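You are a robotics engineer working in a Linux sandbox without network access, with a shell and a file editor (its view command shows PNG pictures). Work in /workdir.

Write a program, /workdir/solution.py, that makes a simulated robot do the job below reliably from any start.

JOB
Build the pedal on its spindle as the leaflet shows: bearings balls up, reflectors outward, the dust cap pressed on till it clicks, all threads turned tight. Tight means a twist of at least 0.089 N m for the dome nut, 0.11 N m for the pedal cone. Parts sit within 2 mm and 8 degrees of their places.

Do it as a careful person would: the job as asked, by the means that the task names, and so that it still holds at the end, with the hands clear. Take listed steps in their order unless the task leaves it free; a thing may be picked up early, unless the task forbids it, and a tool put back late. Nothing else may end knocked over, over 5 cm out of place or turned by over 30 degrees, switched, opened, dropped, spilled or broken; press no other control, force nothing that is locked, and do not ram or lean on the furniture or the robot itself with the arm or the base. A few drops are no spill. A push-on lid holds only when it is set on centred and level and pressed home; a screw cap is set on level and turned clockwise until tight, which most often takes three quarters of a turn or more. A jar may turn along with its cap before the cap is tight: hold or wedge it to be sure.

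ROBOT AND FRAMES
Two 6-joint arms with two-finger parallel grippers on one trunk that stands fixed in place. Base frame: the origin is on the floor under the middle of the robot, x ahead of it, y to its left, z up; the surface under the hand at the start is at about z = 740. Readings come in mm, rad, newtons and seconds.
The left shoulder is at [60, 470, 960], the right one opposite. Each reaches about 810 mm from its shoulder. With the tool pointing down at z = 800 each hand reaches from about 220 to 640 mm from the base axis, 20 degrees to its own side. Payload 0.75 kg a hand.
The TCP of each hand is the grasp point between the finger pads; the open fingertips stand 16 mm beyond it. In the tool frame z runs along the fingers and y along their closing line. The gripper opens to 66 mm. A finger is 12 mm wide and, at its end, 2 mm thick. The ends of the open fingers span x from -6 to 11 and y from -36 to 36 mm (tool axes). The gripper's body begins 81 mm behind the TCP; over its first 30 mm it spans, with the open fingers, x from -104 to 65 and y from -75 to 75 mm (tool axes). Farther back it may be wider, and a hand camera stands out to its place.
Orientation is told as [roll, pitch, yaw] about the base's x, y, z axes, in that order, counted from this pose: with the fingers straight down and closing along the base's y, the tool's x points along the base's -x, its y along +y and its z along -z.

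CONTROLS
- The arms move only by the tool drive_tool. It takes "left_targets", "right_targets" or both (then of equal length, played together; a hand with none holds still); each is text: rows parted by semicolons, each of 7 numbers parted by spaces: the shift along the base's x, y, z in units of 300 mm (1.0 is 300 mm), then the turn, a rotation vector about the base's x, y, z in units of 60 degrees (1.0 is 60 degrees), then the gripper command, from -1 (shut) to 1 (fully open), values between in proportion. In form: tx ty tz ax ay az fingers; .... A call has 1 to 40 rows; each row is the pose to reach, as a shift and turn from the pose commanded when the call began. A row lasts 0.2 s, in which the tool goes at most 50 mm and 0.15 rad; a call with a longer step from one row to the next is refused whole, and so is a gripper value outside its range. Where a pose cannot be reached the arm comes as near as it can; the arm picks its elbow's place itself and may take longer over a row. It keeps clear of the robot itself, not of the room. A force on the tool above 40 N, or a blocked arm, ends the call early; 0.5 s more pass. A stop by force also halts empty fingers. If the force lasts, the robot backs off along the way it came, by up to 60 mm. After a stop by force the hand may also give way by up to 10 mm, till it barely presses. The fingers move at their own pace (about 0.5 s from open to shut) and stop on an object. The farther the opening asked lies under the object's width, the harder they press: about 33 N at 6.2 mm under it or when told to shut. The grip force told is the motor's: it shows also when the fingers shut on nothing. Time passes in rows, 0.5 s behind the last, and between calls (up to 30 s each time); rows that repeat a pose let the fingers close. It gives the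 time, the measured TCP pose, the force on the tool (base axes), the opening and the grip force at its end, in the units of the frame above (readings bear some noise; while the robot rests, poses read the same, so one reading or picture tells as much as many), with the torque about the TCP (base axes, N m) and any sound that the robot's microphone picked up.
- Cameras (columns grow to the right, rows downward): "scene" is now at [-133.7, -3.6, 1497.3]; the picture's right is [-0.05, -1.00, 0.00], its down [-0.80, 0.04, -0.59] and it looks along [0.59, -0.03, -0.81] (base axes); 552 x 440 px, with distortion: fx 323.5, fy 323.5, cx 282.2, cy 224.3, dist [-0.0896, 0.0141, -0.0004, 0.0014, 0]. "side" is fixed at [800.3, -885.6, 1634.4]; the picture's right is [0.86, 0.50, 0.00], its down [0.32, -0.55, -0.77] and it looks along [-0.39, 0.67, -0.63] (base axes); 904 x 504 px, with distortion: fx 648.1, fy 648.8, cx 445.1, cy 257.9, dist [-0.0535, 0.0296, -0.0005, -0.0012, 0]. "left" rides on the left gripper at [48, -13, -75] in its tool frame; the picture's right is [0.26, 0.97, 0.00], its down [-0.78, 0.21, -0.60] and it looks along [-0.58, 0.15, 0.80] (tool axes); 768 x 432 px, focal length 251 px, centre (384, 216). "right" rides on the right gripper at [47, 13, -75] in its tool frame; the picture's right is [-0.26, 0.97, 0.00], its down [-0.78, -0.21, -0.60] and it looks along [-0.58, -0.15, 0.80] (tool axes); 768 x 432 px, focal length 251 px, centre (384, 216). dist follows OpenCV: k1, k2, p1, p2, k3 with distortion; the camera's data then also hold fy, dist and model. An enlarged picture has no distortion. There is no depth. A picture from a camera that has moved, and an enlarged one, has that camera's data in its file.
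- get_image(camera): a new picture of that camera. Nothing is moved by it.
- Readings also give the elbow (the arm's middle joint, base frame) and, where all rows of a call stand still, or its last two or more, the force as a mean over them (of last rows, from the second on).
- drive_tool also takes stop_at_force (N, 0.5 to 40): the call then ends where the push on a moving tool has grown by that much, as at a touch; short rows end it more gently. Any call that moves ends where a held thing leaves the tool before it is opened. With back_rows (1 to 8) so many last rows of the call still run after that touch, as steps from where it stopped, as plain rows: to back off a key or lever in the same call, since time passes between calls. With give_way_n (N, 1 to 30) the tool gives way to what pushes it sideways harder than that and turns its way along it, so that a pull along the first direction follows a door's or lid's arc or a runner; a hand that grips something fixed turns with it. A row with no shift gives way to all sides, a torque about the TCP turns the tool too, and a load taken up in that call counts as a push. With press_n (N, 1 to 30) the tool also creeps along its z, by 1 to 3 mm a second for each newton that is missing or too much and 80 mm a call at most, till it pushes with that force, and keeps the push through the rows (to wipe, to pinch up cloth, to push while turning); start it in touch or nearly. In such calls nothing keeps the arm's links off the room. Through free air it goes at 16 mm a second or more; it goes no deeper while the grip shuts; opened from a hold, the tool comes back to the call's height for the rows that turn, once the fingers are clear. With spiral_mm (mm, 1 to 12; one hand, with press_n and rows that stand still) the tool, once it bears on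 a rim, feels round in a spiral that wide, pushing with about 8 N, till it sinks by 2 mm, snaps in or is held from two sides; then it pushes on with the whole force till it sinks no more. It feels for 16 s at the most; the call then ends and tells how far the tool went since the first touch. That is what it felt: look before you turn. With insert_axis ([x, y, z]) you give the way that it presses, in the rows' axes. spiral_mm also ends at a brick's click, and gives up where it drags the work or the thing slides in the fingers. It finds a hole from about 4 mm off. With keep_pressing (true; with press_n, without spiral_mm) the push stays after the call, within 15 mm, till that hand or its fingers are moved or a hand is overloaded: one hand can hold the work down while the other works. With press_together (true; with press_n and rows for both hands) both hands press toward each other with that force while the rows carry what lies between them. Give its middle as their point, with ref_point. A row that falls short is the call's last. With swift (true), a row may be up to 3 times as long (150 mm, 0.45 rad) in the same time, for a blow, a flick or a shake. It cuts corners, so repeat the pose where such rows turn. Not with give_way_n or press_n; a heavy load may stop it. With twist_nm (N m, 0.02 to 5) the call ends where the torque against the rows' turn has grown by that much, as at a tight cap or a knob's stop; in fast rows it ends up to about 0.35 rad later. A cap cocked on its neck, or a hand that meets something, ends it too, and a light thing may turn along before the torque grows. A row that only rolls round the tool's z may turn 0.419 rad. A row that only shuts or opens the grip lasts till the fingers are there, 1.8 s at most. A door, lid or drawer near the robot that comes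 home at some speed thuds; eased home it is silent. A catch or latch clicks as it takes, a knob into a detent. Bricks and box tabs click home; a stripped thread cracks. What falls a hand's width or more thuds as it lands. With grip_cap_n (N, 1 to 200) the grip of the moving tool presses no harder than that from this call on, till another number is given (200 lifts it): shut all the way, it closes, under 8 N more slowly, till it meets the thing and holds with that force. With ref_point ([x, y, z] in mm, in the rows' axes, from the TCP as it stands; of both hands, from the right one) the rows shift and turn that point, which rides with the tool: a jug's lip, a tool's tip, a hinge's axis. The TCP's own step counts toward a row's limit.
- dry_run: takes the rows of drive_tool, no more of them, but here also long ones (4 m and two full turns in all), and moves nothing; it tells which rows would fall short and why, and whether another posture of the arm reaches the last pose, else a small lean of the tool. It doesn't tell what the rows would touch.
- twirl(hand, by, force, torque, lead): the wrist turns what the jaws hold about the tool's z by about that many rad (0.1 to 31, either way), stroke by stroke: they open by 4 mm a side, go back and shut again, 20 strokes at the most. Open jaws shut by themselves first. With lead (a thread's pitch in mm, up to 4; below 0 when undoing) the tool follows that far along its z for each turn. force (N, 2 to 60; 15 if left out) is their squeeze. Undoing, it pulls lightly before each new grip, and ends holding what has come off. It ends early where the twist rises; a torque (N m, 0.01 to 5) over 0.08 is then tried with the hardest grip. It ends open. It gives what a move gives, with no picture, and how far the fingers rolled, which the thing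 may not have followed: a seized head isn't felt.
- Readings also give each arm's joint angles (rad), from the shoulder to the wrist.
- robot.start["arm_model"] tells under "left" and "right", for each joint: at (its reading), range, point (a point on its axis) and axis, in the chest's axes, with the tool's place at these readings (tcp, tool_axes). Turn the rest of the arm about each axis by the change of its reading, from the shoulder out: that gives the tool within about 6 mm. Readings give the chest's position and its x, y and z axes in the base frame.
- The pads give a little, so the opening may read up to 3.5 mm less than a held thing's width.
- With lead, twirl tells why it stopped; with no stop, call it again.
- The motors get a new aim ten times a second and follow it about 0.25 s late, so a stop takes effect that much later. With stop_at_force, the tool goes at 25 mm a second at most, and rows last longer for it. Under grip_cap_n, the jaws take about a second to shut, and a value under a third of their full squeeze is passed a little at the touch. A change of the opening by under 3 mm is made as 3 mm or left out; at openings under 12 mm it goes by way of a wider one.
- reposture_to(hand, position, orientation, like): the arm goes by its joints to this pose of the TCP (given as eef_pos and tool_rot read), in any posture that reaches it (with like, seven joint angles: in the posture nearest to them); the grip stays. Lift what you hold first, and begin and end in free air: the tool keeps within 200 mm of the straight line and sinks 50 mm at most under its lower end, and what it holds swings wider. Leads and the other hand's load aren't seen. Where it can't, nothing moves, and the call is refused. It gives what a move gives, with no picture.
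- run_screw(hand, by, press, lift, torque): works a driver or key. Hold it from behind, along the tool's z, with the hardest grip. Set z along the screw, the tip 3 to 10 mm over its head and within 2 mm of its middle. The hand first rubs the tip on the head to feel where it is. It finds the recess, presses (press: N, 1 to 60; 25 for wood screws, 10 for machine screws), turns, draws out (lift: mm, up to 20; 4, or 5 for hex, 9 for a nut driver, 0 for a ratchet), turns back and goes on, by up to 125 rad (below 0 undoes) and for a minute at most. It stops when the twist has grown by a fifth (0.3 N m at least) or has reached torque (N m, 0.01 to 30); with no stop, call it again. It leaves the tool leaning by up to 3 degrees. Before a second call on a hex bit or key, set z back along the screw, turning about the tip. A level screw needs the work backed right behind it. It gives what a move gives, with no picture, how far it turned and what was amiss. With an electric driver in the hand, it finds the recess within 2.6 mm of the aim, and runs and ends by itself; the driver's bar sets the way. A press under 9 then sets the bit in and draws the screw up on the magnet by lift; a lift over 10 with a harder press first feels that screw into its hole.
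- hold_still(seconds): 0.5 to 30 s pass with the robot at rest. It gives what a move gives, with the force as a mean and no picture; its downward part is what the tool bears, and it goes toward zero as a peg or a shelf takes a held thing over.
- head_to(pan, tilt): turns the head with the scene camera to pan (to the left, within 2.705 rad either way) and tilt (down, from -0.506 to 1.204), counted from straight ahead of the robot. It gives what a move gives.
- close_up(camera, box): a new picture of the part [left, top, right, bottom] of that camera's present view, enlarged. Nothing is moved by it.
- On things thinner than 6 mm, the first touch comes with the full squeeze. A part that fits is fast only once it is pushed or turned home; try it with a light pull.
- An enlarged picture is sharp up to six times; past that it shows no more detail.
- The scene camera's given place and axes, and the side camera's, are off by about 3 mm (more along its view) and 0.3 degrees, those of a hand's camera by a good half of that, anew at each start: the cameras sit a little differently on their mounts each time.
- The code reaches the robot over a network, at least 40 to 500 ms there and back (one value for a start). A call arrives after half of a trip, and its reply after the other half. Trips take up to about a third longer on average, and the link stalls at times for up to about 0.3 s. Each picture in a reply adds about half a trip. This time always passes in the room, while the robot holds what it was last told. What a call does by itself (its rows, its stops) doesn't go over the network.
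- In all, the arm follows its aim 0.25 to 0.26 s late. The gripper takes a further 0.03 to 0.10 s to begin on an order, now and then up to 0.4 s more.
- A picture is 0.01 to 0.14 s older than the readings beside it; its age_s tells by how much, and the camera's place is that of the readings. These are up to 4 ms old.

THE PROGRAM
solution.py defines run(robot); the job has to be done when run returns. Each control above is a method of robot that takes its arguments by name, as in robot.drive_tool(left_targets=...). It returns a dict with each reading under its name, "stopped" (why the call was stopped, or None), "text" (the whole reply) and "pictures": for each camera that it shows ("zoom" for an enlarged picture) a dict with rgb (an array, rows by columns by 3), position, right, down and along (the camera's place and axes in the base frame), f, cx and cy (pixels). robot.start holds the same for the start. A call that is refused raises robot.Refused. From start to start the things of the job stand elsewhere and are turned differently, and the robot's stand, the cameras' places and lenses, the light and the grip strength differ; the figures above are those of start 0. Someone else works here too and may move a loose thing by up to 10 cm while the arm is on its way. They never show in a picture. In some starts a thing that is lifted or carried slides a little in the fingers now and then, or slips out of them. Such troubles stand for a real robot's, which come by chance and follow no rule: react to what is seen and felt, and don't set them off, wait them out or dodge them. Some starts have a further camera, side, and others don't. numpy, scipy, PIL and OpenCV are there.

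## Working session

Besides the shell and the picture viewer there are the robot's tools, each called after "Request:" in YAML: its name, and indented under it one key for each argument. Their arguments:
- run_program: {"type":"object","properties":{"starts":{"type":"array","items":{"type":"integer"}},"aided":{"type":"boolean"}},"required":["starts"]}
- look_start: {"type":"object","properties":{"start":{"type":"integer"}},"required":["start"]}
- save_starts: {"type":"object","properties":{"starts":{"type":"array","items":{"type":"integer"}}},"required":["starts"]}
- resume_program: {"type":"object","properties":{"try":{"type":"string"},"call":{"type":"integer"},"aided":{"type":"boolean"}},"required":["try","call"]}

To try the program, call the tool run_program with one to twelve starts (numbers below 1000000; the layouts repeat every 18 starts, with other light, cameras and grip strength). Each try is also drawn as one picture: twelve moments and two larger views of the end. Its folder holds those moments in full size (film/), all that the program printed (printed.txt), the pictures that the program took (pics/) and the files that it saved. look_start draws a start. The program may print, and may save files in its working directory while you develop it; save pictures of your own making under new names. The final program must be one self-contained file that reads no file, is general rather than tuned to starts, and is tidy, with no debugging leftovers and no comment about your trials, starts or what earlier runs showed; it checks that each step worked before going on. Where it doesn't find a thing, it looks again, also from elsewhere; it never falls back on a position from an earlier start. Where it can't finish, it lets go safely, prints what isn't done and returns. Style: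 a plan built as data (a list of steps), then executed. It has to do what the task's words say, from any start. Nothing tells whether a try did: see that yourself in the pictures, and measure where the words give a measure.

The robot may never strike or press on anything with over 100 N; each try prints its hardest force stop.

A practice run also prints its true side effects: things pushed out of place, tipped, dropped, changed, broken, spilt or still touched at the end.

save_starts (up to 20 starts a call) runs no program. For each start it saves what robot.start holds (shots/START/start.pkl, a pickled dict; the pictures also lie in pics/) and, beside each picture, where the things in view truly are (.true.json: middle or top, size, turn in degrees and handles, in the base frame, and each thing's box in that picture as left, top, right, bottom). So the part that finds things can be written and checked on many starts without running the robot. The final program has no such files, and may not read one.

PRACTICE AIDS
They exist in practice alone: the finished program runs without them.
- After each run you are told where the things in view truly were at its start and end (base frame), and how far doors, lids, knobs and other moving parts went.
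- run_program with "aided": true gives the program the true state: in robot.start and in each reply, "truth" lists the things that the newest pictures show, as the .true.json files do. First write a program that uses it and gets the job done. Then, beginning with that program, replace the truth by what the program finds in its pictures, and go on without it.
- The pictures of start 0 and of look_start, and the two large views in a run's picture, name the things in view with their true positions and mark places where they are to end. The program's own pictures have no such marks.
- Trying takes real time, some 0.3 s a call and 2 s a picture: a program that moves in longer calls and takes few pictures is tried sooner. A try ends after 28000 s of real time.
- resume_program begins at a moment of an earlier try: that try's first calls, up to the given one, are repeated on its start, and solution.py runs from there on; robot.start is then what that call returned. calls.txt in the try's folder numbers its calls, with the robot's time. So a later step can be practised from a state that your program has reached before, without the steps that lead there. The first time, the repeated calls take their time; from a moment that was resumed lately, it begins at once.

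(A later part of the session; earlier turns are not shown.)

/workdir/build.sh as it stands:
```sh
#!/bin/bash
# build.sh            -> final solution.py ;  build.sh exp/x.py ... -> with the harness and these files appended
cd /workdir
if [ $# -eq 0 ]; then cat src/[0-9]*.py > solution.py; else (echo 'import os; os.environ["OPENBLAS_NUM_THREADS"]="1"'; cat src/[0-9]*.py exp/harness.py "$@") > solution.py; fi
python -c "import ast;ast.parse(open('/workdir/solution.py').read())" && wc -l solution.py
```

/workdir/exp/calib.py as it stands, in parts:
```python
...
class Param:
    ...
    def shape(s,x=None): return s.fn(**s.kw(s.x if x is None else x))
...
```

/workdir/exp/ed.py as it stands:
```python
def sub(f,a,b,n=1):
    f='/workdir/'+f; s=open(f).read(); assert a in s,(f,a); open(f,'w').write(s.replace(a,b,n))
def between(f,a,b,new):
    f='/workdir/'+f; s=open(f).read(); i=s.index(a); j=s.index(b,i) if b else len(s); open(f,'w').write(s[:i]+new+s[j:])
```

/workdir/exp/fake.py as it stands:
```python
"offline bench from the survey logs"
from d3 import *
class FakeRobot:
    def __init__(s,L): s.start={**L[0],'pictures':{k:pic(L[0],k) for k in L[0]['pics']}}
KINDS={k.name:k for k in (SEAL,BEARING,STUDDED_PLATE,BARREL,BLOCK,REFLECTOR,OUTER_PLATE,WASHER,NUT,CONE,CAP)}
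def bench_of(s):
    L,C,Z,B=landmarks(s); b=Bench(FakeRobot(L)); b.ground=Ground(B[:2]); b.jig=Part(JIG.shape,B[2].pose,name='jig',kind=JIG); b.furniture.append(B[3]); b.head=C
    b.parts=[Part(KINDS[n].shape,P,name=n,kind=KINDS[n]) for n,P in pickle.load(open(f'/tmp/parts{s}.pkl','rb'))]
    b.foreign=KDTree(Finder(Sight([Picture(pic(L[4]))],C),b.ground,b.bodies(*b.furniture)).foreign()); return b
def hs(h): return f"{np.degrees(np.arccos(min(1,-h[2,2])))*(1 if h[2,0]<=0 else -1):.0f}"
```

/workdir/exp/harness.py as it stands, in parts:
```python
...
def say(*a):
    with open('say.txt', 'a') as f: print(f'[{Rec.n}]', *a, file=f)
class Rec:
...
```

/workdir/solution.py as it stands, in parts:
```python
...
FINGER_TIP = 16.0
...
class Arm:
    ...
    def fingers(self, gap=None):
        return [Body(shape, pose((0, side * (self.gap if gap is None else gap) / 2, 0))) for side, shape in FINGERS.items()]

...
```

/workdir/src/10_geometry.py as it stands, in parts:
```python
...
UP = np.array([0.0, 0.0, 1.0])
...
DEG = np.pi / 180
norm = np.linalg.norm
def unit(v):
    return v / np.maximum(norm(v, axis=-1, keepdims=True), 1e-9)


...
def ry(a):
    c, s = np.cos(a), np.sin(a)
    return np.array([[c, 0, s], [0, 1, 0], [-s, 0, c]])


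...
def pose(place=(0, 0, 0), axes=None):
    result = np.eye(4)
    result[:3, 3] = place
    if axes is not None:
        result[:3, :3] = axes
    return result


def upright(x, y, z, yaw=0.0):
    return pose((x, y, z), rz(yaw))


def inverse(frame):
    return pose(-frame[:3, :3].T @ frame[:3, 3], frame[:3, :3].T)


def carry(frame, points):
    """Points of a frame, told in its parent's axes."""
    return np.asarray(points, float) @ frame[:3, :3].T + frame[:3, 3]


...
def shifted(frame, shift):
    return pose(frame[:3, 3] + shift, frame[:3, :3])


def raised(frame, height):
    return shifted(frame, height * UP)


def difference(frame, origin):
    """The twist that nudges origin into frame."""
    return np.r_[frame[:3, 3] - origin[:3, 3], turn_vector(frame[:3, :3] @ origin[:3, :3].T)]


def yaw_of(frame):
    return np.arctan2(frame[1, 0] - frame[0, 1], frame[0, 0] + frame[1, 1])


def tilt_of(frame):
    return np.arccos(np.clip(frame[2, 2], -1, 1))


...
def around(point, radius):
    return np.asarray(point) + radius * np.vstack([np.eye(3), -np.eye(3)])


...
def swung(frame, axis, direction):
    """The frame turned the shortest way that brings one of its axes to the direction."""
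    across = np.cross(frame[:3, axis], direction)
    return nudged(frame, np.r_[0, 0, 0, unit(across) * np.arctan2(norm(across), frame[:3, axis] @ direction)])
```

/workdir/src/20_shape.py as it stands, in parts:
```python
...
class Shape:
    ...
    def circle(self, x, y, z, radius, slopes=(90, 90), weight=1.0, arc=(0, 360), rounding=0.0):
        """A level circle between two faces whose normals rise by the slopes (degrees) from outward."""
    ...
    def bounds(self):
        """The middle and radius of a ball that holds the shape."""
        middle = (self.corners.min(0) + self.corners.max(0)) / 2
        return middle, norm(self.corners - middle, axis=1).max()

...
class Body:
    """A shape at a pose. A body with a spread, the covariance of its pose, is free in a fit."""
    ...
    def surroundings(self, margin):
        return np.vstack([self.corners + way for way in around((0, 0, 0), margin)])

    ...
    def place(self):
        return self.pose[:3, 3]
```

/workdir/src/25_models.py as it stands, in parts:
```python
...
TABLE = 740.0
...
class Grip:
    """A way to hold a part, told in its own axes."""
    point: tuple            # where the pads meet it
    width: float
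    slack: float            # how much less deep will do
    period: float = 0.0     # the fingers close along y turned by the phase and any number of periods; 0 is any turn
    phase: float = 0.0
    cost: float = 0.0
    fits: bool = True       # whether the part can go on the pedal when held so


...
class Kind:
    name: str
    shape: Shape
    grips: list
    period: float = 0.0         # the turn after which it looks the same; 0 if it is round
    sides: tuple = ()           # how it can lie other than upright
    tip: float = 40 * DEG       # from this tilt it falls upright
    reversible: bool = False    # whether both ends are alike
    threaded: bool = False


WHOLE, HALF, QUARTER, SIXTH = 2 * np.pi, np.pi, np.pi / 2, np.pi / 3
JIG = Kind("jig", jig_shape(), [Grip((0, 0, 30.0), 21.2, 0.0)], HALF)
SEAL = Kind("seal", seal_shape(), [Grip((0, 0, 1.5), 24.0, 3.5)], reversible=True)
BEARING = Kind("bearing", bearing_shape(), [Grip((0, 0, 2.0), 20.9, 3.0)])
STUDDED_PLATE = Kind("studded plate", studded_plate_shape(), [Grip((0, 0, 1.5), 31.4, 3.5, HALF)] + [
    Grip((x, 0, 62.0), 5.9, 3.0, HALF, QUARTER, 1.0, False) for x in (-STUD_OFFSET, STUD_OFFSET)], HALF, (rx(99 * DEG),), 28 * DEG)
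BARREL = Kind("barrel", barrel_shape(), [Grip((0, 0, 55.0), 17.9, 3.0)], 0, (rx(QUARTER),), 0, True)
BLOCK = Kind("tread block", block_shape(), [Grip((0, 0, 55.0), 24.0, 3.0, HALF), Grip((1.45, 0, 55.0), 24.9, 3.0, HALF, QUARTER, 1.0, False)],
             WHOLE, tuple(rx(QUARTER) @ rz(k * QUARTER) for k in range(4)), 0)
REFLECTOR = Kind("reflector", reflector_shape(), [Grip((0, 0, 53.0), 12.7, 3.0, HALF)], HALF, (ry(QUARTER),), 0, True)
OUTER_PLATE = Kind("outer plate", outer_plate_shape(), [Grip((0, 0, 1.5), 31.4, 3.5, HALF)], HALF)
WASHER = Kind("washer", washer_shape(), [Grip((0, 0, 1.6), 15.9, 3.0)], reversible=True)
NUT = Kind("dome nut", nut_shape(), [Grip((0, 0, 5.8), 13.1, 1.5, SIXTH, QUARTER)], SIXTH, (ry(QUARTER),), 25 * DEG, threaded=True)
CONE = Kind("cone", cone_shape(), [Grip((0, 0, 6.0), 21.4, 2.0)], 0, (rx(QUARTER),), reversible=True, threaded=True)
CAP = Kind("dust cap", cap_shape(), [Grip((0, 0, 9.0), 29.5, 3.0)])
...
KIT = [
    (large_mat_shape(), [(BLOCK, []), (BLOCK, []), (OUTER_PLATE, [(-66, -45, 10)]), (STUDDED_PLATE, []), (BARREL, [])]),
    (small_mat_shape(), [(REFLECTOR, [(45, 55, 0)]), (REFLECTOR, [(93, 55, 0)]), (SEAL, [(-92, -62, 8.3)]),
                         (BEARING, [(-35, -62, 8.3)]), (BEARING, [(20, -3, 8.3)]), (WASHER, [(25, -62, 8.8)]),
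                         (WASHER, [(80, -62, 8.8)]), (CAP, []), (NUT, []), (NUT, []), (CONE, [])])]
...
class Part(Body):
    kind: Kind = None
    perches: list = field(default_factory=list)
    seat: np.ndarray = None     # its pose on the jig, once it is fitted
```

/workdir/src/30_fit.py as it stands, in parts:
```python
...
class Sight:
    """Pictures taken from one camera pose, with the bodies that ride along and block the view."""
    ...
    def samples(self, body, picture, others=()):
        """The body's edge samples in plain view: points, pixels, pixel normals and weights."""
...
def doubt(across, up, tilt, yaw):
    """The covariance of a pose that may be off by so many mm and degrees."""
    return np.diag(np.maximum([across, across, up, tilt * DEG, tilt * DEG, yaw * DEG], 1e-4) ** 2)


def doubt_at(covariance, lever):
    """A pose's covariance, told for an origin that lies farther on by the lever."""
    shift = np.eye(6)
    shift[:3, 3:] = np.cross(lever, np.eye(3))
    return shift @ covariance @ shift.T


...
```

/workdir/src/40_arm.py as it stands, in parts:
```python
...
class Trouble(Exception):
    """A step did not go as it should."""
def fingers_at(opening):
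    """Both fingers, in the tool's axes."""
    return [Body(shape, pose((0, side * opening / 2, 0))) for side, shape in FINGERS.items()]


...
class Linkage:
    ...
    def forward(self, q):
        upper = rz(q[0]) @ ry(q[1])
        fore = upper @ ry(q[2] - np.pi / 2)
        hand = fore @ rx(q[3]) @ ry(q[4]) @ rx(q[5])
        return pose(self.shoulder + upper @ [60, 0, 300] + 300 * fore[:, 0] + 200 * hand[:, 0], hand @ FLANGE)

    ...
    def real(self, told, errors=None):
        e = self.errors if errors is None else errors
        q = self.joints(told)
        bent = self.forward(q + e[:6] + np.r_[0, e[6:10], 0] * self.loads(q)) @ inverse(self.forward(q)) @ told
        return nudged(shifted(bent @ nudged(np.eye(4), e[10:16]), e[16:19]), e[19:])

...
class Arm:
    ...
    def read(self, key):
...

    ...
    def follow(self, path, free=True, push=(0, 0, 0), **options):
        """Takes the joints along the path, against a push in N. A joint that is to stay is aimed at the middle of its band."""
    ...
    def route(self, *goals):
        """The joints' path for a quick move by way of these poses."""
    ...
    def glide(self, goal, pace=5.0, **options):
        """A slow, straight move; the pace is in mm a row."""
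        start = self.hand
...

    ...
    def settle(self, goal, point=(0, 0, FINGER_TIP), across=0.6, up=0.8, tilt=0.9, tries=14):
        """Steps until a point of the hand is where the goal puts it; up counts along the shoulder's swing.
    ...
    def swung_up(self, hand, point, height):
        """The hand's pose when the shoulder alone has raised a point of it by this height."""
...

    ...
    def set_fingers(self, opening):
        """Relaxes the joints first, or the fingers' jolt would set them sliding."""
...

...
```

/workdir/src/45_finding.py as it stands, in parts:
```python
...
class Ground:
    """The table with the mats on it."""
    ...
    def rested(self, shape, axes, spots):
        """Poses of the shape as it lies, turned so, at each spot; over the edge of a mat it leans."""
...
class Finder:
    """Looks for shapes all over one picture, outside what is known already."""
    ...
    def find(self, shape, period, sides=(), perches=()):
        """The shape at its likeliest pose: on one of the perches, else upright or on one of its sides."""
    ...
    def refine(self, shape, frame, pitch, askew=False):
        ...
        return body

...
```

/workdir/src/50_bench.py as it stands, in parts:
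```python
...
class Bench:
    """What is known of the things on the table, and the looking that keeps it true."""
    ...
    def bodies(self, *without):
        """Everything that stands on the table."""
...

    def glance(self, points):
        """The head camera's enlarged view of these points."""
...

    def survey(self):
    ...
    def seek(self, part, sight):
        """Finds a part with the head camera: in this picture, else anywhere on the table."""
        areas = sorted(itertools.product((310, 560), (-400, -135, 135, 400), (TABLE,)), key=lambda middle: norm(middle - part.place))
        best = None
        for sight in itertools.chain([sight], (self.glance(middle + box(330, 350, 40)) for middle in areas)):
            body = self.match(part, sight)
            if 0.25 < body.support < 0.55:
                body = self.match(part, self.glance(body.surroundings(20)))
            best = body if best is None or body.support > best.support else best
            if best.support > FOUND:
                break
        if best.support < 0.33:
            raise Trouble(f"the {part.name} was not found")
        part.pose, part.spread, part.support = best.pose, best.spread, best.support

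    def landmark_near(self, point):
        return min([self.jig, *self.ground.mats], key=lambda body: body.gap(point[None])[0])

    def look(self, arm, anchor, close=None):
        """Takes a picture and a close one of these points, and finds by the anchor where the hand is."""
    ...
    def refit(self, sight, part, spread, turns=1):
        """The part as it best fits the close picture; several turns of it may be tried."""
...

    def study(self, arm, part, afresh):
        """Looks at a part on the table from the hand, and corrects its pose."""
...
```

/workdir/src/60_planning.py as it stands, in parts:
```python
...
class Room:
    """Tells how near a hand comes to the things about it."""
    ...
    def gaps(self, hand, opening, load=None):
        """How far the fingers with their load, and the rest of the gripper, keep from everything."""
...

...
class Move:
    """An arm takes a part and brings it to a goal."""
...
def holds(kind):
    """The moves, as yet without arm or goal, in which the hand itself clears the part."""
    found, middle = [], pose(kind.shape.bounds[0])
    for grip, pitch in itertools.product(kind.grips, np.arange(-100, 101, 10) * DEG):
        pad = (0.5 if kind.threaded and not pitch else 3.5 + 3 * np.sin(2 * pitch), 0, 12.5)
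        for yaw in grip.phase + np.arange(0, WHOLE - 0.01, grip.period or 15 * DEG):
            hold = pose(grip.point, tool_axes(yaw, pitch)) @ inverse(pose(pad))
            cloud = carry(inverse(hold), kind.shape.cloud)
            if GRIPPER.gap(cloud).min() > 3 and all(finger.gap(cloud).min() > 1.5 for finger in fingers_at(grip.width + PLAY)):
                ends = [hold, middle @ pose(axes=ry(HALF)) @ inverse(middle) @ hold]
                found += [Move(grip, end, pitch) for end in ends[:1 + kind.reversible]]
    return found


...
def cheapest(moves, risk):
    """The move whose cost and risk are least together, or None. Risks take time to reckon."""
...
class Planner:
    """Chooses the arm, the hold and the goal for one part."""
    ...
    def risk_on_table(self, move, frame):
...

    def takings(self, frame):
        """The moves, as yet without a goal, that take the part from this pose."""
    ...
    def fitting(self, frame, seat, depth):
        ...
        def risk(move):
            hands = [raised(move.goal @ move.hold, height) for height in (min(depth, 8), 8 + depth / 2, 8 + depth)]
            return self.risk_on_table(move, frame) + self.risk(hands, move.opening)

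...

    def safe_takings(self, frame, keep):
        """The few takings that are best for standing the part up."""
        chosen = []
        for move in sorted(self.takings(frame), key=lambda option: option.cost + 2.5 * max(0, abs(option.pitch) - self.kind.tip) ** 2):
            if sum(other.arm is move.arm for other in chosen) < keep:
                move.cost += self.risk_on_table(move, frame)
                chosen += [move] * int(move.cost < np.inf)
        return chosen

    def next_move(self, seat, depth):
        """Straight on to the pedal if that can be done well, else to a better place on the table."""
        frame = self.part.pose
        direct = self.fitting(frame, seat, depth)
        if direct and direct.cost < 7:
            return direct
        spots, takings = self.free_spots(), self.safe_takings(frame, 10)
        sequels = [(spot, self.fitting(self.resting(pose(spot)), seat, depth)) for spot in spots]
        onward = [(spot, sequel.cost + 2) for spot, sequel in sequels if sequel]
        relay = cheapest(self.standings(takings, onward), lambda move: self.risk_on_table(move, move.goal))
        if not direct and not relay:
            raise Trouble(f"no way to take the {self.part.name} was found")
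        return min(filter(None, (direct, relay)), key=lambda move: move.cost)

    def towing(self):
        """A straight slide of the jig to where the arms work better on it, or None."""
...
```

```bash
cd /workdir && cat > src/70_skills.py <<'E'
# ---------------------------------------------------------------- handling parts

class Worker:
    """Carries out moves, looking as it goes."""

    def __init__(self, bench):
        self.bench, self.robot = bench, bench.robot
        self.arm = bench.arms[0]

    @staticmethod
    def expect(stopped):
        if stopped:
            raise Trouble(stopped)

    def travel(self, goal):
        """A quick move to the goal by the lowest way that keeps clear of everything."""
        arm, room = self.arm, Room(self.bench)
        ends, routes = (arm.hand, goal), []

        def margin(q):
            hand = arm.linkage.real(arm.linkage.forward(q))
            wanted = min(20, *(0.4 * norm(difference(hand, end) * [1, 1, 0.5, 80, 80, 80]) for end in ends))
            return min(room.gaps(hand, max(arm.gap, arm.opening), arm.load)) - wanted

        for level, inward in itertools.product(np.r_[0, min(end[2, 3] for end in ends) + 20:1030:25], (0, 60)):
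            vias = [shifted(end, (-inward * (end[0, 3] > 380), 0, max(0, level - end[2, 3]))) for end in ends]
            path = arm.route(*[via for via, end in zip(vias, ends) if norm(via - end) > 1], goal)
            routes.append((min(map(margin, path[:-2]), default=0), path))
            if routes[-1][0] >= 0:
                break
        self.expect(arm.follow(max(routes, key=lambda route: route[0])[1]))

    def park(self):
        if norm(self.arm.hand - self.arm.home) > 60:
            self.travel(self.arm.home)

    def use(self, arm):
        if arm is not self.arm:
            self.park()
        self.arm = arm

    def approach(self, part, plan):
        """Brings a hand before the part, and plans anew until the part lies as the plan took it to."""
        for _ in range(4):
            move, planned = plan(), part.corners
            self.use(move.arm)
            self.arm.opening = move.opening + 12
            self.travel(part.pose @ move.hold @ pose((0, 0, -65)))
            self.bench.study(self.arm, part, afresh=True)
            if KDTree(planned).query(part.corners)[0].max() < 4 and norm(planned - part.corners, axis=1).max() < 8:
                return move
        raise Trouble(f"the {part.name} could not be made out")

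    def grasp(self, part, move):
        arm = self.arm
        arm.opening = move.opening
        for back in (min(30, FINGER_TIP + 6 - carry(inverse(move.hold), move.grip.point)[2] + move.grip.above), 0):
            self.expect(arm.glide(part.pose @ move.hold @ pose((0, 0, -back - 2)), 10))
            self.bench.study(arm, part, afresh=False)
            arm.settle(part.pose @ move.hold @ pose((0, 0, -back)), across=1.5 if back else 0.8, up=4 if back else 0.5, tilt=2 if back else 1)
        self.expect(arm.set_fingers(move.grip.width - 9))
        if not -3.5 < arm.gap - move.grip.width < 1.5:
            raise Trouble(f"the fingers missed the {part.name}")

    def pick(self, part, move):
        self.grasp(part, move)
        arm = self.arm
        held = inverse(arm.hand) @ part.pose @ pose(move.grip.point, move.hold[:3, :3])
        held = pose(held[:3, 3] * (1, 0, 1), swung(held, 1, (0, 1, 0))[:3, :3]) @ inverse(pose(move.grip.point, move.hold[:3, :3]))
        arm.part, arm.load = part, part.moved(held)
        self.expect(arm.glide(raised(arm.hand, 30), 5, free=False))
        self.check_load(move)

    def check_load(self, move, sight=None):
        """Finds how the part sits between the fingers. They keep it centred, but it may slide and tip."""
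        arm, load = self.arm, self.arm.load
        if arm.gap < move.grip.width - 3.5:
            raise Trouble(f"the {load.name} left the fingers")
        picture = sight.pictures[-1] if sight else arm.picture(carry(arm.hand, load.surroundings(8)))
        pinch = carry(load.pose, move.grip.point)
        play = np.diag(np.array([1.0, 0.15, 1.0, 0.5 * DEG, 3 * DEG, 0.4 * DEG]) ** 2)
        for doubtful in (1, 9):
            body = load.moved(spread=doubtful * doubt_at(play, load.place - pinch))
            if settle_on(Sight([picture], arm.mount), [body], body, fingers_at(arm.gap)) > 0.5:
                break
        if body.support < 0.35:
            raise Trouble(f"the {load.name} does not sit right in the fingers")
        load.pose, load.support = body.pose, body.support

    def release(self, move):
        arm = self.arm
        if arm.part:
            arm.part.pose, arm.part.spread = arm.hand @ arm.load.pose, doubt(2, 2, 3, 3)
        arm.part = arm.load = None
        arm.set_fingers(move.opening)

    def withdraw(self, distance=45):
        self.expect(self.arm.glide(self.arm.hand @ pose((0, 0, -distance)), 9))

    def put_down(self, part, move):
        arm, bench = self.arm, self.bench
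        self.travel(raised(move.goal @ inverse(arm.load.pose), 25))
        bench.look(arm, bench.landmark_near(move.goal[:3, 3]))
        self.check_load(move)
        arm.settle(raised(move.goal @ inverse(arm.load.pose), 12), across=3, up=2, tilt=1.5)
        self.expect(arm.glide(move.goal @ inverse(arm.load.pose), 3, free=False))
        self.release(move)
        self.withdraw(65)
        part.pose = bench.ground.rested(part.shape, swung(move.goal, 2, UP * np.sign(move.goal[2, 2]))[:3, :3], part.middle[None])[0]
        part.spread, part.perches = doubt(5, 0, 0, 5 * bool(part.kind.period)), []
        bench.study(arm, part, afresh=True)

    def tow(self, move):
        """Slides the jig along the table by its collar."""
        bench, jig = self.bench, self.bench.jig
        self.grasp(jig, self.approach(jig, lambda: move))
        arm = self.arm
        start, hold = arm.hand, inverse(jig.pose) @ arm.hand
        for _ in range(14):
            way = (move.goal @ hold - arm.hand)[:3, 3] * (1, 1, 0)
            if norm(way) < 8 or arm.gap < 15:
                break
            goal = pose([*(arm.hand[:2, 3] + unit(way)[:2] * min(40, norm(way))), start[2, 3]], start[:3, :3])
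            arm.glide(goal, 6, free=False, push=10 * unit(way) + 6 * UP)
        arm.settle(pose([*arm.hand[:2, 3], start[2, 3]], start[:3, :3]), across=5, up=3, tilt=3, tries=2)
        self.release(move)
        moved = arm.hand @ inverse(hold)
        jig.pose = upright(*moved[:2, 3], TABLE, yaw_of(moved))
        self.withdraw(100)
        self.park()
        bench.seek_jig()

    def inspect(self, move, step):
        """Looks at the held part and at what it goes on, and returns its seat as seen now."""
        arm, bench = self.arm, self.bench
        held = arm.load.moved(arm.hand @ arm.load.pose)
        sight = bench.look(arm, bench.jig, np.vstack([held.surroundings(6), around(held.place - 8 * UP, 20)]))
        self.check_load(move, sight)
        guide = bench.guide(step)
        if guide is bench.jig:
            return move.goal
        nominal = bench.jig.pose @ guide.seat
        seen = bench.refit(sight, replace(guide, pose=nominal), doubt(0.5, 0.15, 0.2, 2), ignore=guide)
        guide.pose = seen.pose if seen.support > 0.5 else guide.pose
        return guide.pose @ inverse(nominal) @ move.goal

    def engage(self, move, step):
        """Brings the held part's hole over the spindle or stud, and on to it."""
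        arm = self.arm
        self.travel(raised(move.goal, step.depth + 22) @ inverse(arm.load.pose))
        seat = self.inspect(move, step)
        for _ in range(8):
            for again in range(4):
                entry = raised(seat, step.depth) @ inverse(arm.load.pose)
                above = arm.swung_up(entry, arm.load.place, 2.5)
                if norm(arm.miss(above, arm.load.place)[:3]) > 5:
                    self.expect(arm.glide(raised(above, 1)))
                if arm.settle(above, arm.load.place, step.aim * (1 + 0.3 * again)) and again:
                    break
                seat = self.inspect(move, step)
            bite = min(5, step.depth)
            self.expect(arm.dip(arm.load.place, (arm.hand @ arm.load.pose - seat)[2, 3] - step.depth + bite))
            seat = self.inspect(move, step)
            miss = (arm.hand @ arm.load.pose - seat)[:3, 3]
            if norm(miss[:2]) < 1.6 and (miss[2] < step.depth - 2 or step.kind.threaded):
                return seat
            self.expect(arm.glide(raised(arm.hand, bite + 3), free=False))
        raise Trouble(f"the {step.kind.name} would not go on")

    def lower(self, move, step, seat):
        """Takes the part down as near to its seat as the hand can go."""
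        arm, room = self.arm, Room(self.bench)
        for _ in range(8):
            hand = seat @ inverse(arm.load.pose)
            drop = next((height for height in np.arange(0, 14, 0.5) if np.all(np.array(room.gaps(raised(hand, height), arm.gap)) > (0.5, 5))), 14)
            height = (arm.hand @ arm.load.pose - seat)[2, 3]
            if height < drop + 1.3:
                return
            self.expect(arm.glide(raised(hand, drop if height < drop + 20 else drop + 9), 4, free=False))
            seat = self.inspect(move, step)
        raise Trouble(f"the {step.kind.name} would not go down")

    def check_seat(self, part, move):
        """Looks whether the released part sits where it should."""
        bench = self.bench
        part.pose = move.goal
        sight = bench.look(self.arm, bench.jig, part.surroundings(12))
        seen = bench.refit(sight, part, doubt(0.7, 2, 2, 4 * bool(part.kind.period)), 4 if part.kind is NUT else 1)
        miss, part.pose, part.support = difference(seen.pose, move.goal), seen.pose, seen.support
        if seen.support < 0.4 or norm(miss[:3]) > 1.8 or norm(miss[3:5]) > 5 * DEG:
            raise Trouble(f"the {part.name} is not in its seat")
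        part.pose = move.goal
        part.seat = inverse(bench.jig.pose) @ move.goal

    def slip_on(self, part, move, step):
        self.lower(move, step, self.engage(move, step))
        self.release(move)
        self.withdraw(25)
        self.check_seat(part, move)

    def screw_on(self, part, move, step):
        self.engage(move, step)

    def press_on(self, part, move, step):
        self.engage(move, step)


E
cat > src/80_plan.py <<'E'
# ---------------------------------------------------------------- the plan

@dataclass
class Step:
    title: str
    kind: Kind
    action: object
    x: float                # the part's seat on the jig: along it,
    z: float                # and above the table
    entry: float            # the height at which the part meets its spindle, stud or slot
    aim: float              # how near it must be aimed there
    guide: Kind = JIG       # what it goes on
    twist: float = 0.0      # N m

    @property
    def depth(self):
        return self.entry - self.z

    @property
    def seat(self):
        return upright(self.x, 0, self.z, HALF * (self.x < 0))


SPINDLE_TOP, STUD_TOP, BLOCK_TOP = 129.0, 122.6, 111.0
PLAN = [
    Step("seal", SEAL, Worker.slip_on, 0, 33.7, SPINDLE_TOP, 0.7),
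    Step("inner bearing", BEARING, Worker.slip_on, 0, 36.7, SPINDLE_TOP, 0.7),
    Step("studded plate", STUDDED_PLATE, Worker.slip_on, 0, 42.0, SPINDLE_TOP, 0.7),
    Step("barrel", BARREL, Worker.slip_on, 0, 45.0, SPINDLE_TOP, 0.7),
    Step("first tread block", BLOCK, Worker.slip_on, 32.0, 45.0, STUD_TOP, 0.45, STUDDED_PLATE),
    Step("second tread block", BLOCK, Worker.slip_on, -32.0, 45.0, STUD_TOP, 0.45, STUDDED_PLATE),
    Step("first reflector", REFLECTOR, Worker.slip_on, 41.5, 48.0, BLOCK_TOP, 0.3, BLOCK),
    Step("second reflector", REFLECTOR, Worker.slip_on, -41.5, 48.0, BLOCK_TOP, 0.3, BLOCK),
    Step("outer plate", OUTER_PLATE, Worker.slip_on, 0, 111.0, SPINDLE_TOP, 0.5, STUDDED_PLATE),
    Step("first washer", WASHER, Worker.slip_on, 32.0, 114.0, STUD_TOP, 0.45, OUTER_PLATE),
    Step("second washer", WASHER, Worker.slip_on, -32.0, 114.0, STUD_TOP, 0.45, OUTER_PLATE),
    Step("first dome nut", NUT, Worker.screw_on, 32.0, 115.6, STUD_TOP, 0.45, OUTER_PLATE, 0.16),
    Step("second dome nut", NUT, Worker.screw_on, -32.0, 115.6, STUD_TOP, 0.45, OUTER_PLATE, 0.16),
    Step("outer bearing", BEARING, Worker.slip_on, 0, 114.0, SPINDLE_TOP, 0.5),
    Step("cone", CONE, Worker.screw_on, 0, 119.2, SPINDLE_TOP, 0.45, twist=0.2),
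    Step("dust cap", CAP, Worker.press_on, 0, 114.0, SPINDLE_TOP, 0.5),
]


def carry_out(worker, step):
    bench = worker.bench
    part = next(part for part in bench.parts if part.kind is step.kind and part.seat is None)
    for _ in range(4):
        move = worker.approach(part, lambda: Planner(bench, part).next_move(bench.jig.pose @ step.seat, step.depth))
        worker.pick(part, move)
        if move.final:
            return step.action(worker, part, move, step)
        worker.put_down(part, move)


def run(robot):
    pass
E
cd exp && python - <<'E'
from ed import *
sub('src/50_bench.py','    def landmark_near(','''    def seek_jig(self):
        """Finds the jig anew with the head camera; what is fitted goes with it."""
        finder = Finder(self.glance(self.jig.surroundings(130)), Ground(), self.furniture)
        rough = finder.find(JIG.shape, HALF)
        finder = Finder(self.glance(rough.surroundings(25)), Ground(), self.furniture)
        turned = HALF * round((yaw_of(self.jig.pose) - yaw_of(rough.pose)) / HALF)
        best = max((finder.refine(JIG.shape, rough.pose @ upright(0, 0, 0, turned + yaw), 2) for yaw in (0, HALF)), key=lambda body: body.support)
        if best.support < 0.3:
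            raise Trouble("the jig was not found")
        self.jig.pose = upright(*best.place[:2], TABLE, yaw_of(best.pose))
        for part in self.fitted:
            part.pose = self.jig.pose @ part.seat

    def guide(self, step):
        """What the step's part goes on."""
        return min((part for part in self.fitted if part.kind is step.guide), key=lambda part: abs(part.seat[0, 3] - step.x), default=self.jig)

    def landmark_near(''')
sub('src/70_skills.py',"seen = bench.refit(sight, replace(guide, pose=nominal), doubt(0.5, 0.15, 0.2, 2), ignore=guide)\n        guide.pose = seen.pose if seen.support > 0.5 else guide.pose","last, guide.pose = guide.pose, nominal\n        seen = bench.refit(sight, guide, doubt(0.5, 0.15, 0.2, 2))\n        guide.pose = seen.pose if seen.support > 0.5 else last")
sub('src/25_models.py','''    slack: float            # how much less deep will do
''','''    slack: float            # how much less deep will do
''')
sub('src/70_skills.py',"for back in (min(30, FINGER_TIP + 6 - carry(inverse(move.hold), move.grip.point)[2] + move.grip.above), 0):","for back in (20, 0):")
# reversible parts: keep poses upright instead of doubling holds
between('src/60_planning.py','                ends = [hold','    return found','                found.append(Move(grip, hold, pitch))\n')
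sub('src/60_planning.py','found, middle = [], pose(kind.shape.bounds[0])','found = []')
sub('src/25_models.py','''once it is fitted
''','''once it is fitted

    def adopt(self, body):
        """Takes over a fitted body's pose; of two like ends, the upper one counts as the top."""
        self.pose, self.spread, self.support = body.pose, body.spread, body.support
        if self.kind.reversible and body.pose[2, 2] < -0.3:
            middle = pose(self.shape.bounds[0])
            self.pose = body.pose @ middle @ pose(axes=ry(HALF)) @ inverse(middle)
''')
sub('src/50_bench.py','part.pose, part.spread, part.support = best.pose, best.spread, best.support','part.adopt(best)',2)
sub('src/70_skills.py','UP * np.sign(move.goal[2, 2])','UP')
E
cat > trace.py <<'E'

# ---- tracing (development only)
import traceback as _tb
K6=np.array([1,1,1,57.3,57.3,57.3])
def _f(v,n=1): return '['+' '.join(f'{x:.{n}f}' for x in np.ravel(v))+']'
def _hs(h): return f"lean{np.degrees(np.arccos(min(1,-h[2,2])))*(1 if h[2,0]<=0 else -1):.0f} az{np.degrees(np.arctan2(-h[0,1],h[1,1])):.0f}"
def _wrap(cls,name,before=None,after=None):
    fn=getattr(cls,name)
    def w(self,*a,**k):
        st=before(self,*a,**k) if before else None
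        r=fn(self,*a,**k)
        if after: after(self,r,st,*a,**k)
        return r
    setattr(cls,name,w)
def _draw(sight,bodies,others,tag,k=-1):
    p=sight.pictures[k]; im=cv2.cvtColor(p.rgb,cv2.COLOR_RGB2BGR)
    for b in bodies:
        for u in sight.samples(b,p,[*bodies,*others])[1]: cv2.circle(im,tuple(int(v) for v in np.round(u*16)),14,(0,255,0),-1,cv2.LINE_AA,4)
    _os.makedirs('ov',exist_ok=True); cv2.imwrite(f'ov/{Rec.n:04d}_{tag}.jpg',im,[1,80])
def _look(b,sight,h0,arm,anchor,close=None):
    say(f' look {anchor.name or "mat"} {anchor.support:.2f}',_f(difference(arm.hand,h0)*K6)); _draw(sight,[anchor],b.bodies(),'w',0)
_wrap(Bench,'look',lambda b,arm,*a,**k:arm.hand,_look)
def _refit(b,r,st,sight,part,*a,**k):
    say(f'  refit {part.name} {r.support:.2f}',_f(difference(r.pose,part.pose)*K6)); _draw(sight,[r],b.bodies(part),'r')
_wrap(Bench,'refit',None,_refit)
def _match(b,r,st,part,sight,*a,**k):
    say(f'  match {part.name} {r.support:.2f}',_f(r.place,0),f'tilt {tilt_of(r.pose)/DEG:.0f}'); _draw(sight,[r],b.bodies(part),'m'+part.name[:3])
_wrap(Bench,'match',None,_match)
_so=settle_on
def settle_on(sight,bodies,mover,others=(),**k):
    p=mover.pose; r=_so(sight,bodies,mover,others,**k)
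    if norm(sight.pose[:3,3])<150:
        say(f'  inhand {getattr(mover,"name","mount")} {r:.2f}',_f(difference(mover.pose,p)*K6),'at',_f(mover.pose[:3,3])); _draw(sight,bodies,others,'h')
    return r
def _plan(p,m,t,*a,**k):
    if m: say(f'PLAN {p.part.name}: {m.arm.name} w{m.grip.width} pitch{m.pitch/DEG:.0f} pick {_hs(p.part.pose@m.hold)} put {_hs(m.goal@m.hold)} at {_f(m.goal[:3,3],0)} final={m.final} cost {m.cost:.1f} cpu {_time.process_time()-t:.1f}')
for _n in('next_move','towing'): _wrap(Planner,_n,lambda *a,**k:_time.process_time(),_plan)
_wrap(Arm,'settle',lambda *a,**k:Rec.n,lambda arm,r,n,goal,point=(0,0,FINGER_TIP),*a,**k:say(f'  settle {Rec.n-n}',_f(arm.miss(goal,point)*K6)))
_wrap(Arm,'glide',None,lambda arm,r,n,goal,*a,**k:say('  glide',_f(arm.miss(goal,(0,0,12))*K6),'F',_f(arm.read('wrist_force'),0),arm.gap))
_wrap(Arm,'set_fingers',lambda arm,*a:arm.hand,lambda arm,r,h,o:say(f'  fingers {o:.1f} -> {arm.gap} {arm.read("gripper_force")}N',_f(difference(arm.hand,h)*K6)))
_wrap(Worker,'inspect',None,lambda w,seat,st,move,step,*a,**k:say('  >> off seat',_f(difference(w.arm.hand@w.arm.load.pose,seat)*K6),f'depth {step.depth:.1f}'))
_wrap(Worker,'travel',lambda *a:_time.process_time(),lambda w,r,t,goal:say('  travel',_f(goal[:3,3],0),'miss',_f(w.arm.miss(goal,(0,0,0))*K6,0),f'cpu {_time.process_time()-t:.1f}'))
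def _trouble(self,msg): Exception.__init__(self,msg); say('TROUBLE',msg)
Trouble.__init__=_trouble
class _P(_pickle.Pickler):
    def persistent_id(s,o):
        if isinstance(o,Rec): return 'robot'
        if isinstance(o,type) and globals().get(o.__name__) is o and o.__module__==Body.__module__: return o.__name__
        return _IDS.get(id(o))
_OBJ={n:v for n,v in list(globals().items()) if isinstance(v,Kind)}; _OBJ.update({n+'.s':v.shape for n,v in list(_OBJ.items())}); _OBJ.update({f'mat{i}':k[0] for i,k in enumerate(KIT)}); _IDS={id(v):n for n,v in _OBJ.items()}
def snapshot(worker,tag):
    lenses=[worker.bench.lens]+[a.lens for a in worker.bench.arms]
    for l in lenses: l.rgb=l.light=l.tensor=None
    with open(f'snap_{Rec.n}.pkl','wb') as f: _P(f).dump((worker,tag,Rec.n))
    say(f'===== {tag}  real {_time.time()-_T0:.0f} cpu {_time.process_time():.0f}')
def restore(robot,path):
    class U(_pickle.Unpickler):
        def persistent_load(s,n): return robot if n=='robot' else _OBJ.get(n) or globals()[n]
    worker,tag,Rec.n=U(open('/workdir/runs/'+path,'rb')).load(); return worker,tag
E
cat > e10.py <<'E'
def run(robot):
    robot=Rec(robot); b=Bench(robot); w=Worker(b)
    try:
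        b.survey(); snapshot(w,'survey')
        for k in range(3):
            m=Planner(b,b.jig).towing()
            if not m: break
            w.tow(m); say('jig at',b.jig.place,yaw_of(b.jig.pose)/DEG)
        for k,step in enumerate(PLAN[:11]):
            snapshot(w,k); carry_out(w,step)
        snapshot(w,11)
    except Exception: say(_tb.format_exc())
E
cd .. && ./build.sh exp/trace.py exp/e10.py && cd exp && cat > p2.py <<'E'
from fake import *
for s in map(int,sys.argv[1:]):
    b=bench_of(s); t=time.time(); o=[]
    for k in range(3):
        m=Planner(b,b.jig).towing()
        if not m: break
        b.jig.pose=m.goal
    for step in PLAN:
        part=next(p for p in b.parts if p.kind is step.kind and p.seat is None); o.append('|'+part.name[:4])
        for k in range(3):
            try: m=Planner(b,part).next_move(b.jig.pose@step.seat,step.depth)
            except Trouble: o.append('NONE'); break
            o.append(f"{m.arm.name[0]}{hs(part.pose@m.hold)}>{hs(m.goal@m.hold)}({m.cost:.0f})")
            if m.final: break
            part.pose=b.ground.rested(part.shape,swung(m.goal,2,UP)[:3,:3],m.goal[None,:3,3])[0]
        part.seat=step.seat; part.pose=b.jig.pose@step.seat
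    print(s,*o,round(time.time()-t,1))
E
export OPENBLAS_NUM_THREADS=1; python p2.py 0 1 2 3 4 5 6 7 8 > /tmp/o1 2>&1 & python p2.py 9 10 11 12 13 14 15 16 17 > /tmp/o2 2>&1; wait; cat /tmp/o1 /tmp/o2
```

```text
2016 solution.py
0 |seal r0>0(1) |bear r0>0(1) |stud l-0>-0(3) |barr l0>-0(0) |trea l10>10(1) |trea l0>0(1) |refl NONE |refl NONE |oute l0>-0(0) |wash r-0>0(0) |wash r-10>-10(1) |dome r0>0(0) |dome r-0>0(0) |bear r0>0(0) |cone r-0>0(0) |dust r-0>0(0) 2.1
1 |seal r10>10(2) |bear r10>10(1) |stud l24>30(4) |barr l10>10(1) |trea l20>20(2) |trea l0>0(0) |refl NONE |refl NONE |oute l10>10(1) |wash r0>-0(0) |wash r10>10(1) |dome r0>-0(0) |dome r-7>-0(2) |bear r0>-0(1) |cone r-0>-0(1) |dust r10>10(1) 1.8
2 |seal r0>0(1) |bear r0>0(1) |stud l-15>-0(5) l0>-0(2) |barr l10>10(0) |trea l10>10(1) |trea l10>10(1) |refl NONE |refl NONE |oute l0>-0(0) |wash r0>0(1) |wash r0>0(0) |dome r0>0(1) |dome r0>0(0) |bear r0>0(0) |cone r18>-40(5) r-0>0(0) |dust r-0>0(0) 2.5
3 |seal r-1>-1(1) |bear r-1>-1(1) |stud l-20>-20(8) l-0>1(3) |barr l10>10(1) |trea l-10>-9(1) |trea l-20>-19(2) |refl NONE |refl NONE |oute l-10>-9(1) |wash r-1>-1(0) |wash r9>10(1) |dome r0>-1(0) |dome r0>-1(1) |bear r-1>-1(0) |cone r-0>-1(0) |dust r10>10(1) 1.8
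4 |seal r0>0(1) |bear r0>0(1) |stud l6>10(1) |barr l-0>0(0) |trea l0>0(1) |trea l10>10(1) |refl NONE |refl NONE |oute l1>0(0) |wash r0>0(0) |wash r0>0(1) |dome r0>0(0) |dome r5>0(0) |bear r0>0(0) |cone r-9>-20(3) r-0>0(0) |dust r-0>0(0) 2.6
5 |seal r20>20(2) |bear r20>20(2) |stud l5>10(1) |barr l-0>-0(0) |trea l10>10(1) |trea l-0>-0(0) |refl NONE |refl NONE |oute l0>-0(0) |wash r20>20(2) |wash r20>20(2) |dome NONE |dome NONE |bear r20>20(2) |cone NONE |dust r-30>-30(3) 1.8
6 |seal r0>-0(1) |bear r0>-0(1) |stud l-0>-0(3) |barr l10>10(1) |trea l-10>-10(1) |trea l-0>0(1) |refl NONE |refl NONE |oute l0>-0(1) |wash r0>-0(0) |wash r0>-0(0) |dome r0>-0(0) |dome r0>-0(0) |bear r0>-0(0) |cone r-9>-20(3) r-0>-0(0) |dust r-0>-0(0) 2.5
7 |seal r0>-0(1) |bear r0>-0(1) |stud l1>72(15) l0>0(2) |barr l10>10(1) |trea l10>10(1) |trea l-0>0(0) |refl NONE |refl NONE |oute l0>0(1) |wash r-0>-0(0) |wash r10>10(1) |dome r0>-0(0) |dome r-0>-0(1) |bear r-0>-0(0) |cone r-34>-0(1) |dust r-0>-0(0) 1.7
8 |seal r-0>-0(1) |bear r-0>-0(1) |stud l2>10(1) |barr l-0>0(0) |trea l-10>-10(1) |trea l-0>0(1) |refl NONE |refl NONE |oute l0>0(0) |wash r-0>-0(0) |wash r-0>-0(1) |dome r-0>-0(0) |dome r0>-0(0) |bear r-0>-0(0) |cone r0>-0(0) |dust r-0>-0(0) 1.6
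9 |seal r1>0(1) |bear r1>0(1) |stud l21>30(4) |barr l10>10(1) |trea l-20>-20(2) |trea l10>10(2) |refl NONE |refl NONE |oute l10>10(1) |wash r1>0(0) |wash r1>0(0) |dome r0>0(0) |dome r0>0(0) |bear r1>0(0) |cone r12>-20(4) r-0>0(0) |dust r0>0(0) 3.0
10 |seal r0>0(1) |bear r-0>0(1) |stud l-11>-0(1) |barr l-0>-0(0) |trea l-0>-0(0) |trea l10>10(1) |refl NONE |refl NONE |oute l0>-0(1) |wash r-0>0(0) |wash r-0>0(0) |dome r0>0(0) |dome r0>0(0) |bear r-0>0(0) |cone r0>0(0) |dust r-0>0(0) 1.8
11 |seal l10>10(2) |bear l20>20(3) |stud l0>0(2) |barr l-0>0(0) |trea l0>0(0) |trea l10>10(1) |refl NONE |refl NONE |oute l0>0(0) |wash r-30>-30(3) |wash r-30>-30(3) |dome r0>0(3) l0>0(0) |dome r-0>0(3) l0>0(1) |bear r-30>-30(3) |cone r-18>40(7) l0>0(0) |dust l-30>-30(3) 2.8
12 |seal r0>-0(1) |bear r0>-0(1) |stud l0>0(2) |barr l0>0(0) |trea l0>0(1) |trea l0>0(0) |refl NONE |refl NONE |oute l-10>-10(1) |wash r0>-0(0) |wash r0>-0(1) |dome r0>-0(0) |dome r0>-0(0) |bear r0>-0(0) |cone r-0>-0(0) |dust r-0>-0(0) 1.6
13 |seal r-0>-0(1) |bear r-0>-0(1) |stud l5>10(1) |barr l0>0(0) |trea l0>0(1) |trea l0>-0(1) |refl NONE |refl NONE |oute l0>0(0) |wash r0>-0(0) |wash r0>-0(1) |dome r0>-0(0) |dome r0>-0(1) |bear r0>-0(0) |cone r0>-0(0) |dust r-0>-0(0) 1.7
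14 |seal r10>10(2) |bear r10>10(1) |stud l-11>-0(1) |barr l-0>-0(0) |trea l0>-0(0) |trea l10>10(1) |refl NONE |refl NONE |oute l-0>-0(1) |wash r10>10(2) |wash r-1>0(0) |dome NONE |dome r4>0(0) |bear r10>10(1) |cone r0>-0(2) |dust r20>20(2) 1.5
15 |seal l0>0(1) |bear l10>10(1) |stud l-25>52(10) l-0>0(2) |barr l-0>0(0) |trea l0>0(0) |trea l0>0(0) |refl NONE |refl NONE |oute l-10>-10(2) |wash l-20>-20(2) |wash r-40>-40(4) |dome l10>10(4) l0>0(1) |dome r10>10(3) l0>0(1) |bear l-30>-30(3) |cone l-0>0(0) |dust l10>10(1) 2.3
16 |seal r0>-0(2) |bear r-10>-10(1) |stud NONE |barr l20>20(2) |trea l0>0(3) r0>-0(0) |trea l0>0(3) r10>10(1) |refl NONE |refl NONE |oute NONE |wash r-10>-10(1) |wash r-10>-10(1) |dome r0>-0(0) |dome r-0>-0(0) |bear r0>-0(0) |cone r-0>-0(0) |dust r-0>-0(0) 2.0
17 |seal r0>-0(1) |bear r-0>-0(1) |stud NONE |barr l20>20(2) |trea l0>0(4) r10>10(3) |trea l-20>-20(2) |refl NONE |refl NONE |oute l-20>-20(2) |wash r-0>-0(0) |wash r0>-0(0) |dome r0>-0(0) |dome r10>10(4) r0>-0(1) |bear r0>-0(0) |cone r-0>-0(0) |dust r20>20(2) 2.1
```

```bash
cd /workdir/exp && python - <<'E'
from ed import *
sub('src/60_planning.py','for height in (min(depth, 8), 8 + depth / 2, 8 + depth)]','for height in (min(depth, self.kind.drop), 8 + depth / 2, 8 + depth)]')
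sub('src/25_models.py','''    threaded: bool = False
''','''    threaded: bool = False
    drop: float = 8.0           # how far it may slide on to its seat by itself
''')
sub('src/25_models.py','HALF, (ry(QUARTER),), 0, True)','HALF, (ry(QUARTER),), 0, True, drop=17)')
sub('src/70_skills.py','np.arange(0, 14, 0.5)','np.arange(0, 22, 0.5)')
sub('src/70_skills.py','> (0.5, 5))), 14)','> (0.5, 5))), 22)')
between('src/60_planning.py','    def safe_takings(','    def next_move(','''    def safe_takings(self, frame):
        """The best taking for each arm, grip and pitch."""
        groups = {}
        for move in self.takings(frame):
            groups.setdefault((move.arm, move.grip, move.pitch), []).append(move)
        return list(filter(None, (cheapest(group, lambda move: self.risk_on_table(move, frame)) for group in groups.values())))

''')
sub('src/60_planning.py','self.safe_takings(frame, 10)','self.safe_takings(frame)')
E
export OPENBLAS_NUM_THREADS=1; python p2.py 0 1 3 5 7 11 14 15 16 17; cd ..; ./build.sh exp/trace.py exp/e10.py
```

```text
0 |seal r0>0(1) |bear r0>0(1) |stud l-0>-0(3) |barr l0>-0(0) |trea l10>10(1) |trea l0>0(1) |refl r-0>0(0) |refl r10>10(1) |oute l0>-0(0) |wash r-0>0(0) |wash r-10>-10(1) |dome r0>0(0) |dome r-0>0(0) |bear r0>0(0) |cone r-0>0(0) |dust r-0>0(0) 1.4
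1 |seal r10>10(2) |bear r10>10(1) |stud l24>30(4) |barr l10>10(1) |trea l20>20(2) |trea l0>0(0) |refl r-0>-0(1) |refl r-20>-20(1) |oute l10>10(1) |wash r0>-0(0) |wash r10>10(1) |dome r0>-0(0) |dome r-7>-0(2) |bear r0>-0(1) |cone r-0>-0(1) |dust r10>10(1) 1.1
3 |seal r-1>-1(1) |bear r-1>-1(1) |stud l-20>-20(8) l-0>1(3) |barr l10>10(1) |trea l-10>-9(1) |trea l-20>-19(2) |refl r1>-1(0) |refl r10>9(1) |oute l-10>-9(1) |wash r-1>-1(0) |wash r9>10(1) |dome r0>-1(0) |dome r0>-1(1) |bear r-1>-1(0) |cone r-0>-1(0) |dust r10>10(1) 1.2
5 |seal r20>20(2) |bear r20>20(2) |stud l5>10(1) |barr l-0>-0(0) |trea l10>10(1) |trea l-0>-0(0) |refl NONE |refl NONE |oute l0>-0(0) |wash r20>20(2) |wash r20>20(2) |dome NONE |dome NONE |bear r20>20(2) |cone NONE |dust r-30>-30(3) 1.6
7 |seal r0>-0(1) |bear r0>-0(1) |stud l1>72(15) l-0>0(2) |barr l10>10(1) |trea l10>10(1) |trea l-0>0(0) |refl r0>-0(0) |refl r10>10(1) |oute l0>0(1) |wash r-0>-0(0) |wash r10>10(1) |dome r0>-0(0) |dome r-0>-0(1) |bear r-0>-0(0) |cone r-34>-0(1) |dust r-0>-0(0) 1.1
11 |seal l10>10(2) |bear l20>20(3) |stud l0>0(2) |barr l-0>0(0) |trea l0>0(0) |trea l10>10(1) |refl r0>0(2) l-0>0(0) |refl r0>0(3) l10>10(1) |oute l0>0(0) |wash r-30>-30(3) |wash r-30>-30(3) |dome r0>0(3) l-0>0(0) |dome r-0>-0(3) l0>0(1) |bear r-30>-30(3) |cone r-18>40(7) l0>0(0) |dust l-30>-30(3) 2.6
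14 |seal r10>10(2) |bear r10>10(1) |stud l-11>-0(1) |barr l-0>-0(0) |trea l0>-0(0) |trea l10>10(1) |refl r20>20(2) |refl r10>10(1) |oute l-0>-0(1) |wash r10>10(2) |wash r-1>0(0) |dome NONE |dome r4>0(0) |bear r10>10(1) |cone r0>-0(2) |dust r20>20(2) 1.0
15 |seal l0>0(1) |bear l10>10(1) |stud l-25>52(10) l-0>0(2) |barr l-0>0(0) |trea l0>0(0) |trea l0>0(0) |refl l-40>-40(5) |refl r-0>0(3) l-0>0(0) |oute l-10>-10(2) |wash l-20>-20(2) |wash r-40>-40(4) |dome l10>10(4) l0>0(1) |dome r10>10(3) l0>0(1) |bear l-30>-30(3) |cone l-0>0(0) |dust l10>10(1) 1.9
16 |seal r0>-0(2) |bear r-10>-10(1) |stud NONE |barr l20>20(2) |trea l0>-0(3) r0>-0(0) |trea l0>-0(3) r10>10(1) |refl r-0>-0(0) |refl r10>10(1) |oute NONE |wash r-10>-10(1) |wash r-10>-10(1) |dome r0>-0(0) |dome r-0>-0(0) |bear r0>-0(0) |cone r-0>-0(0) |dust r-0>-0(0) 1.5
17 |seal r0>-0(1) |bear r-0>-0(1) |stud NONE |barr l20>20(2) |trea l0>-0(4) r10>10(3) |trea l-20>-20(2) |refl r-10>-10(2) |refl r10>10(1) |oute l-20>-20(2) |wash r-0>-0(0) |wash r0>-0(0) |dome r0>-0(0) |dome r10>10(4) r-0>-0(1) |bear r0>-0(0) |cone r-0>-0(0) |dust r20>20(2) 1.7
2015 solution.py
```

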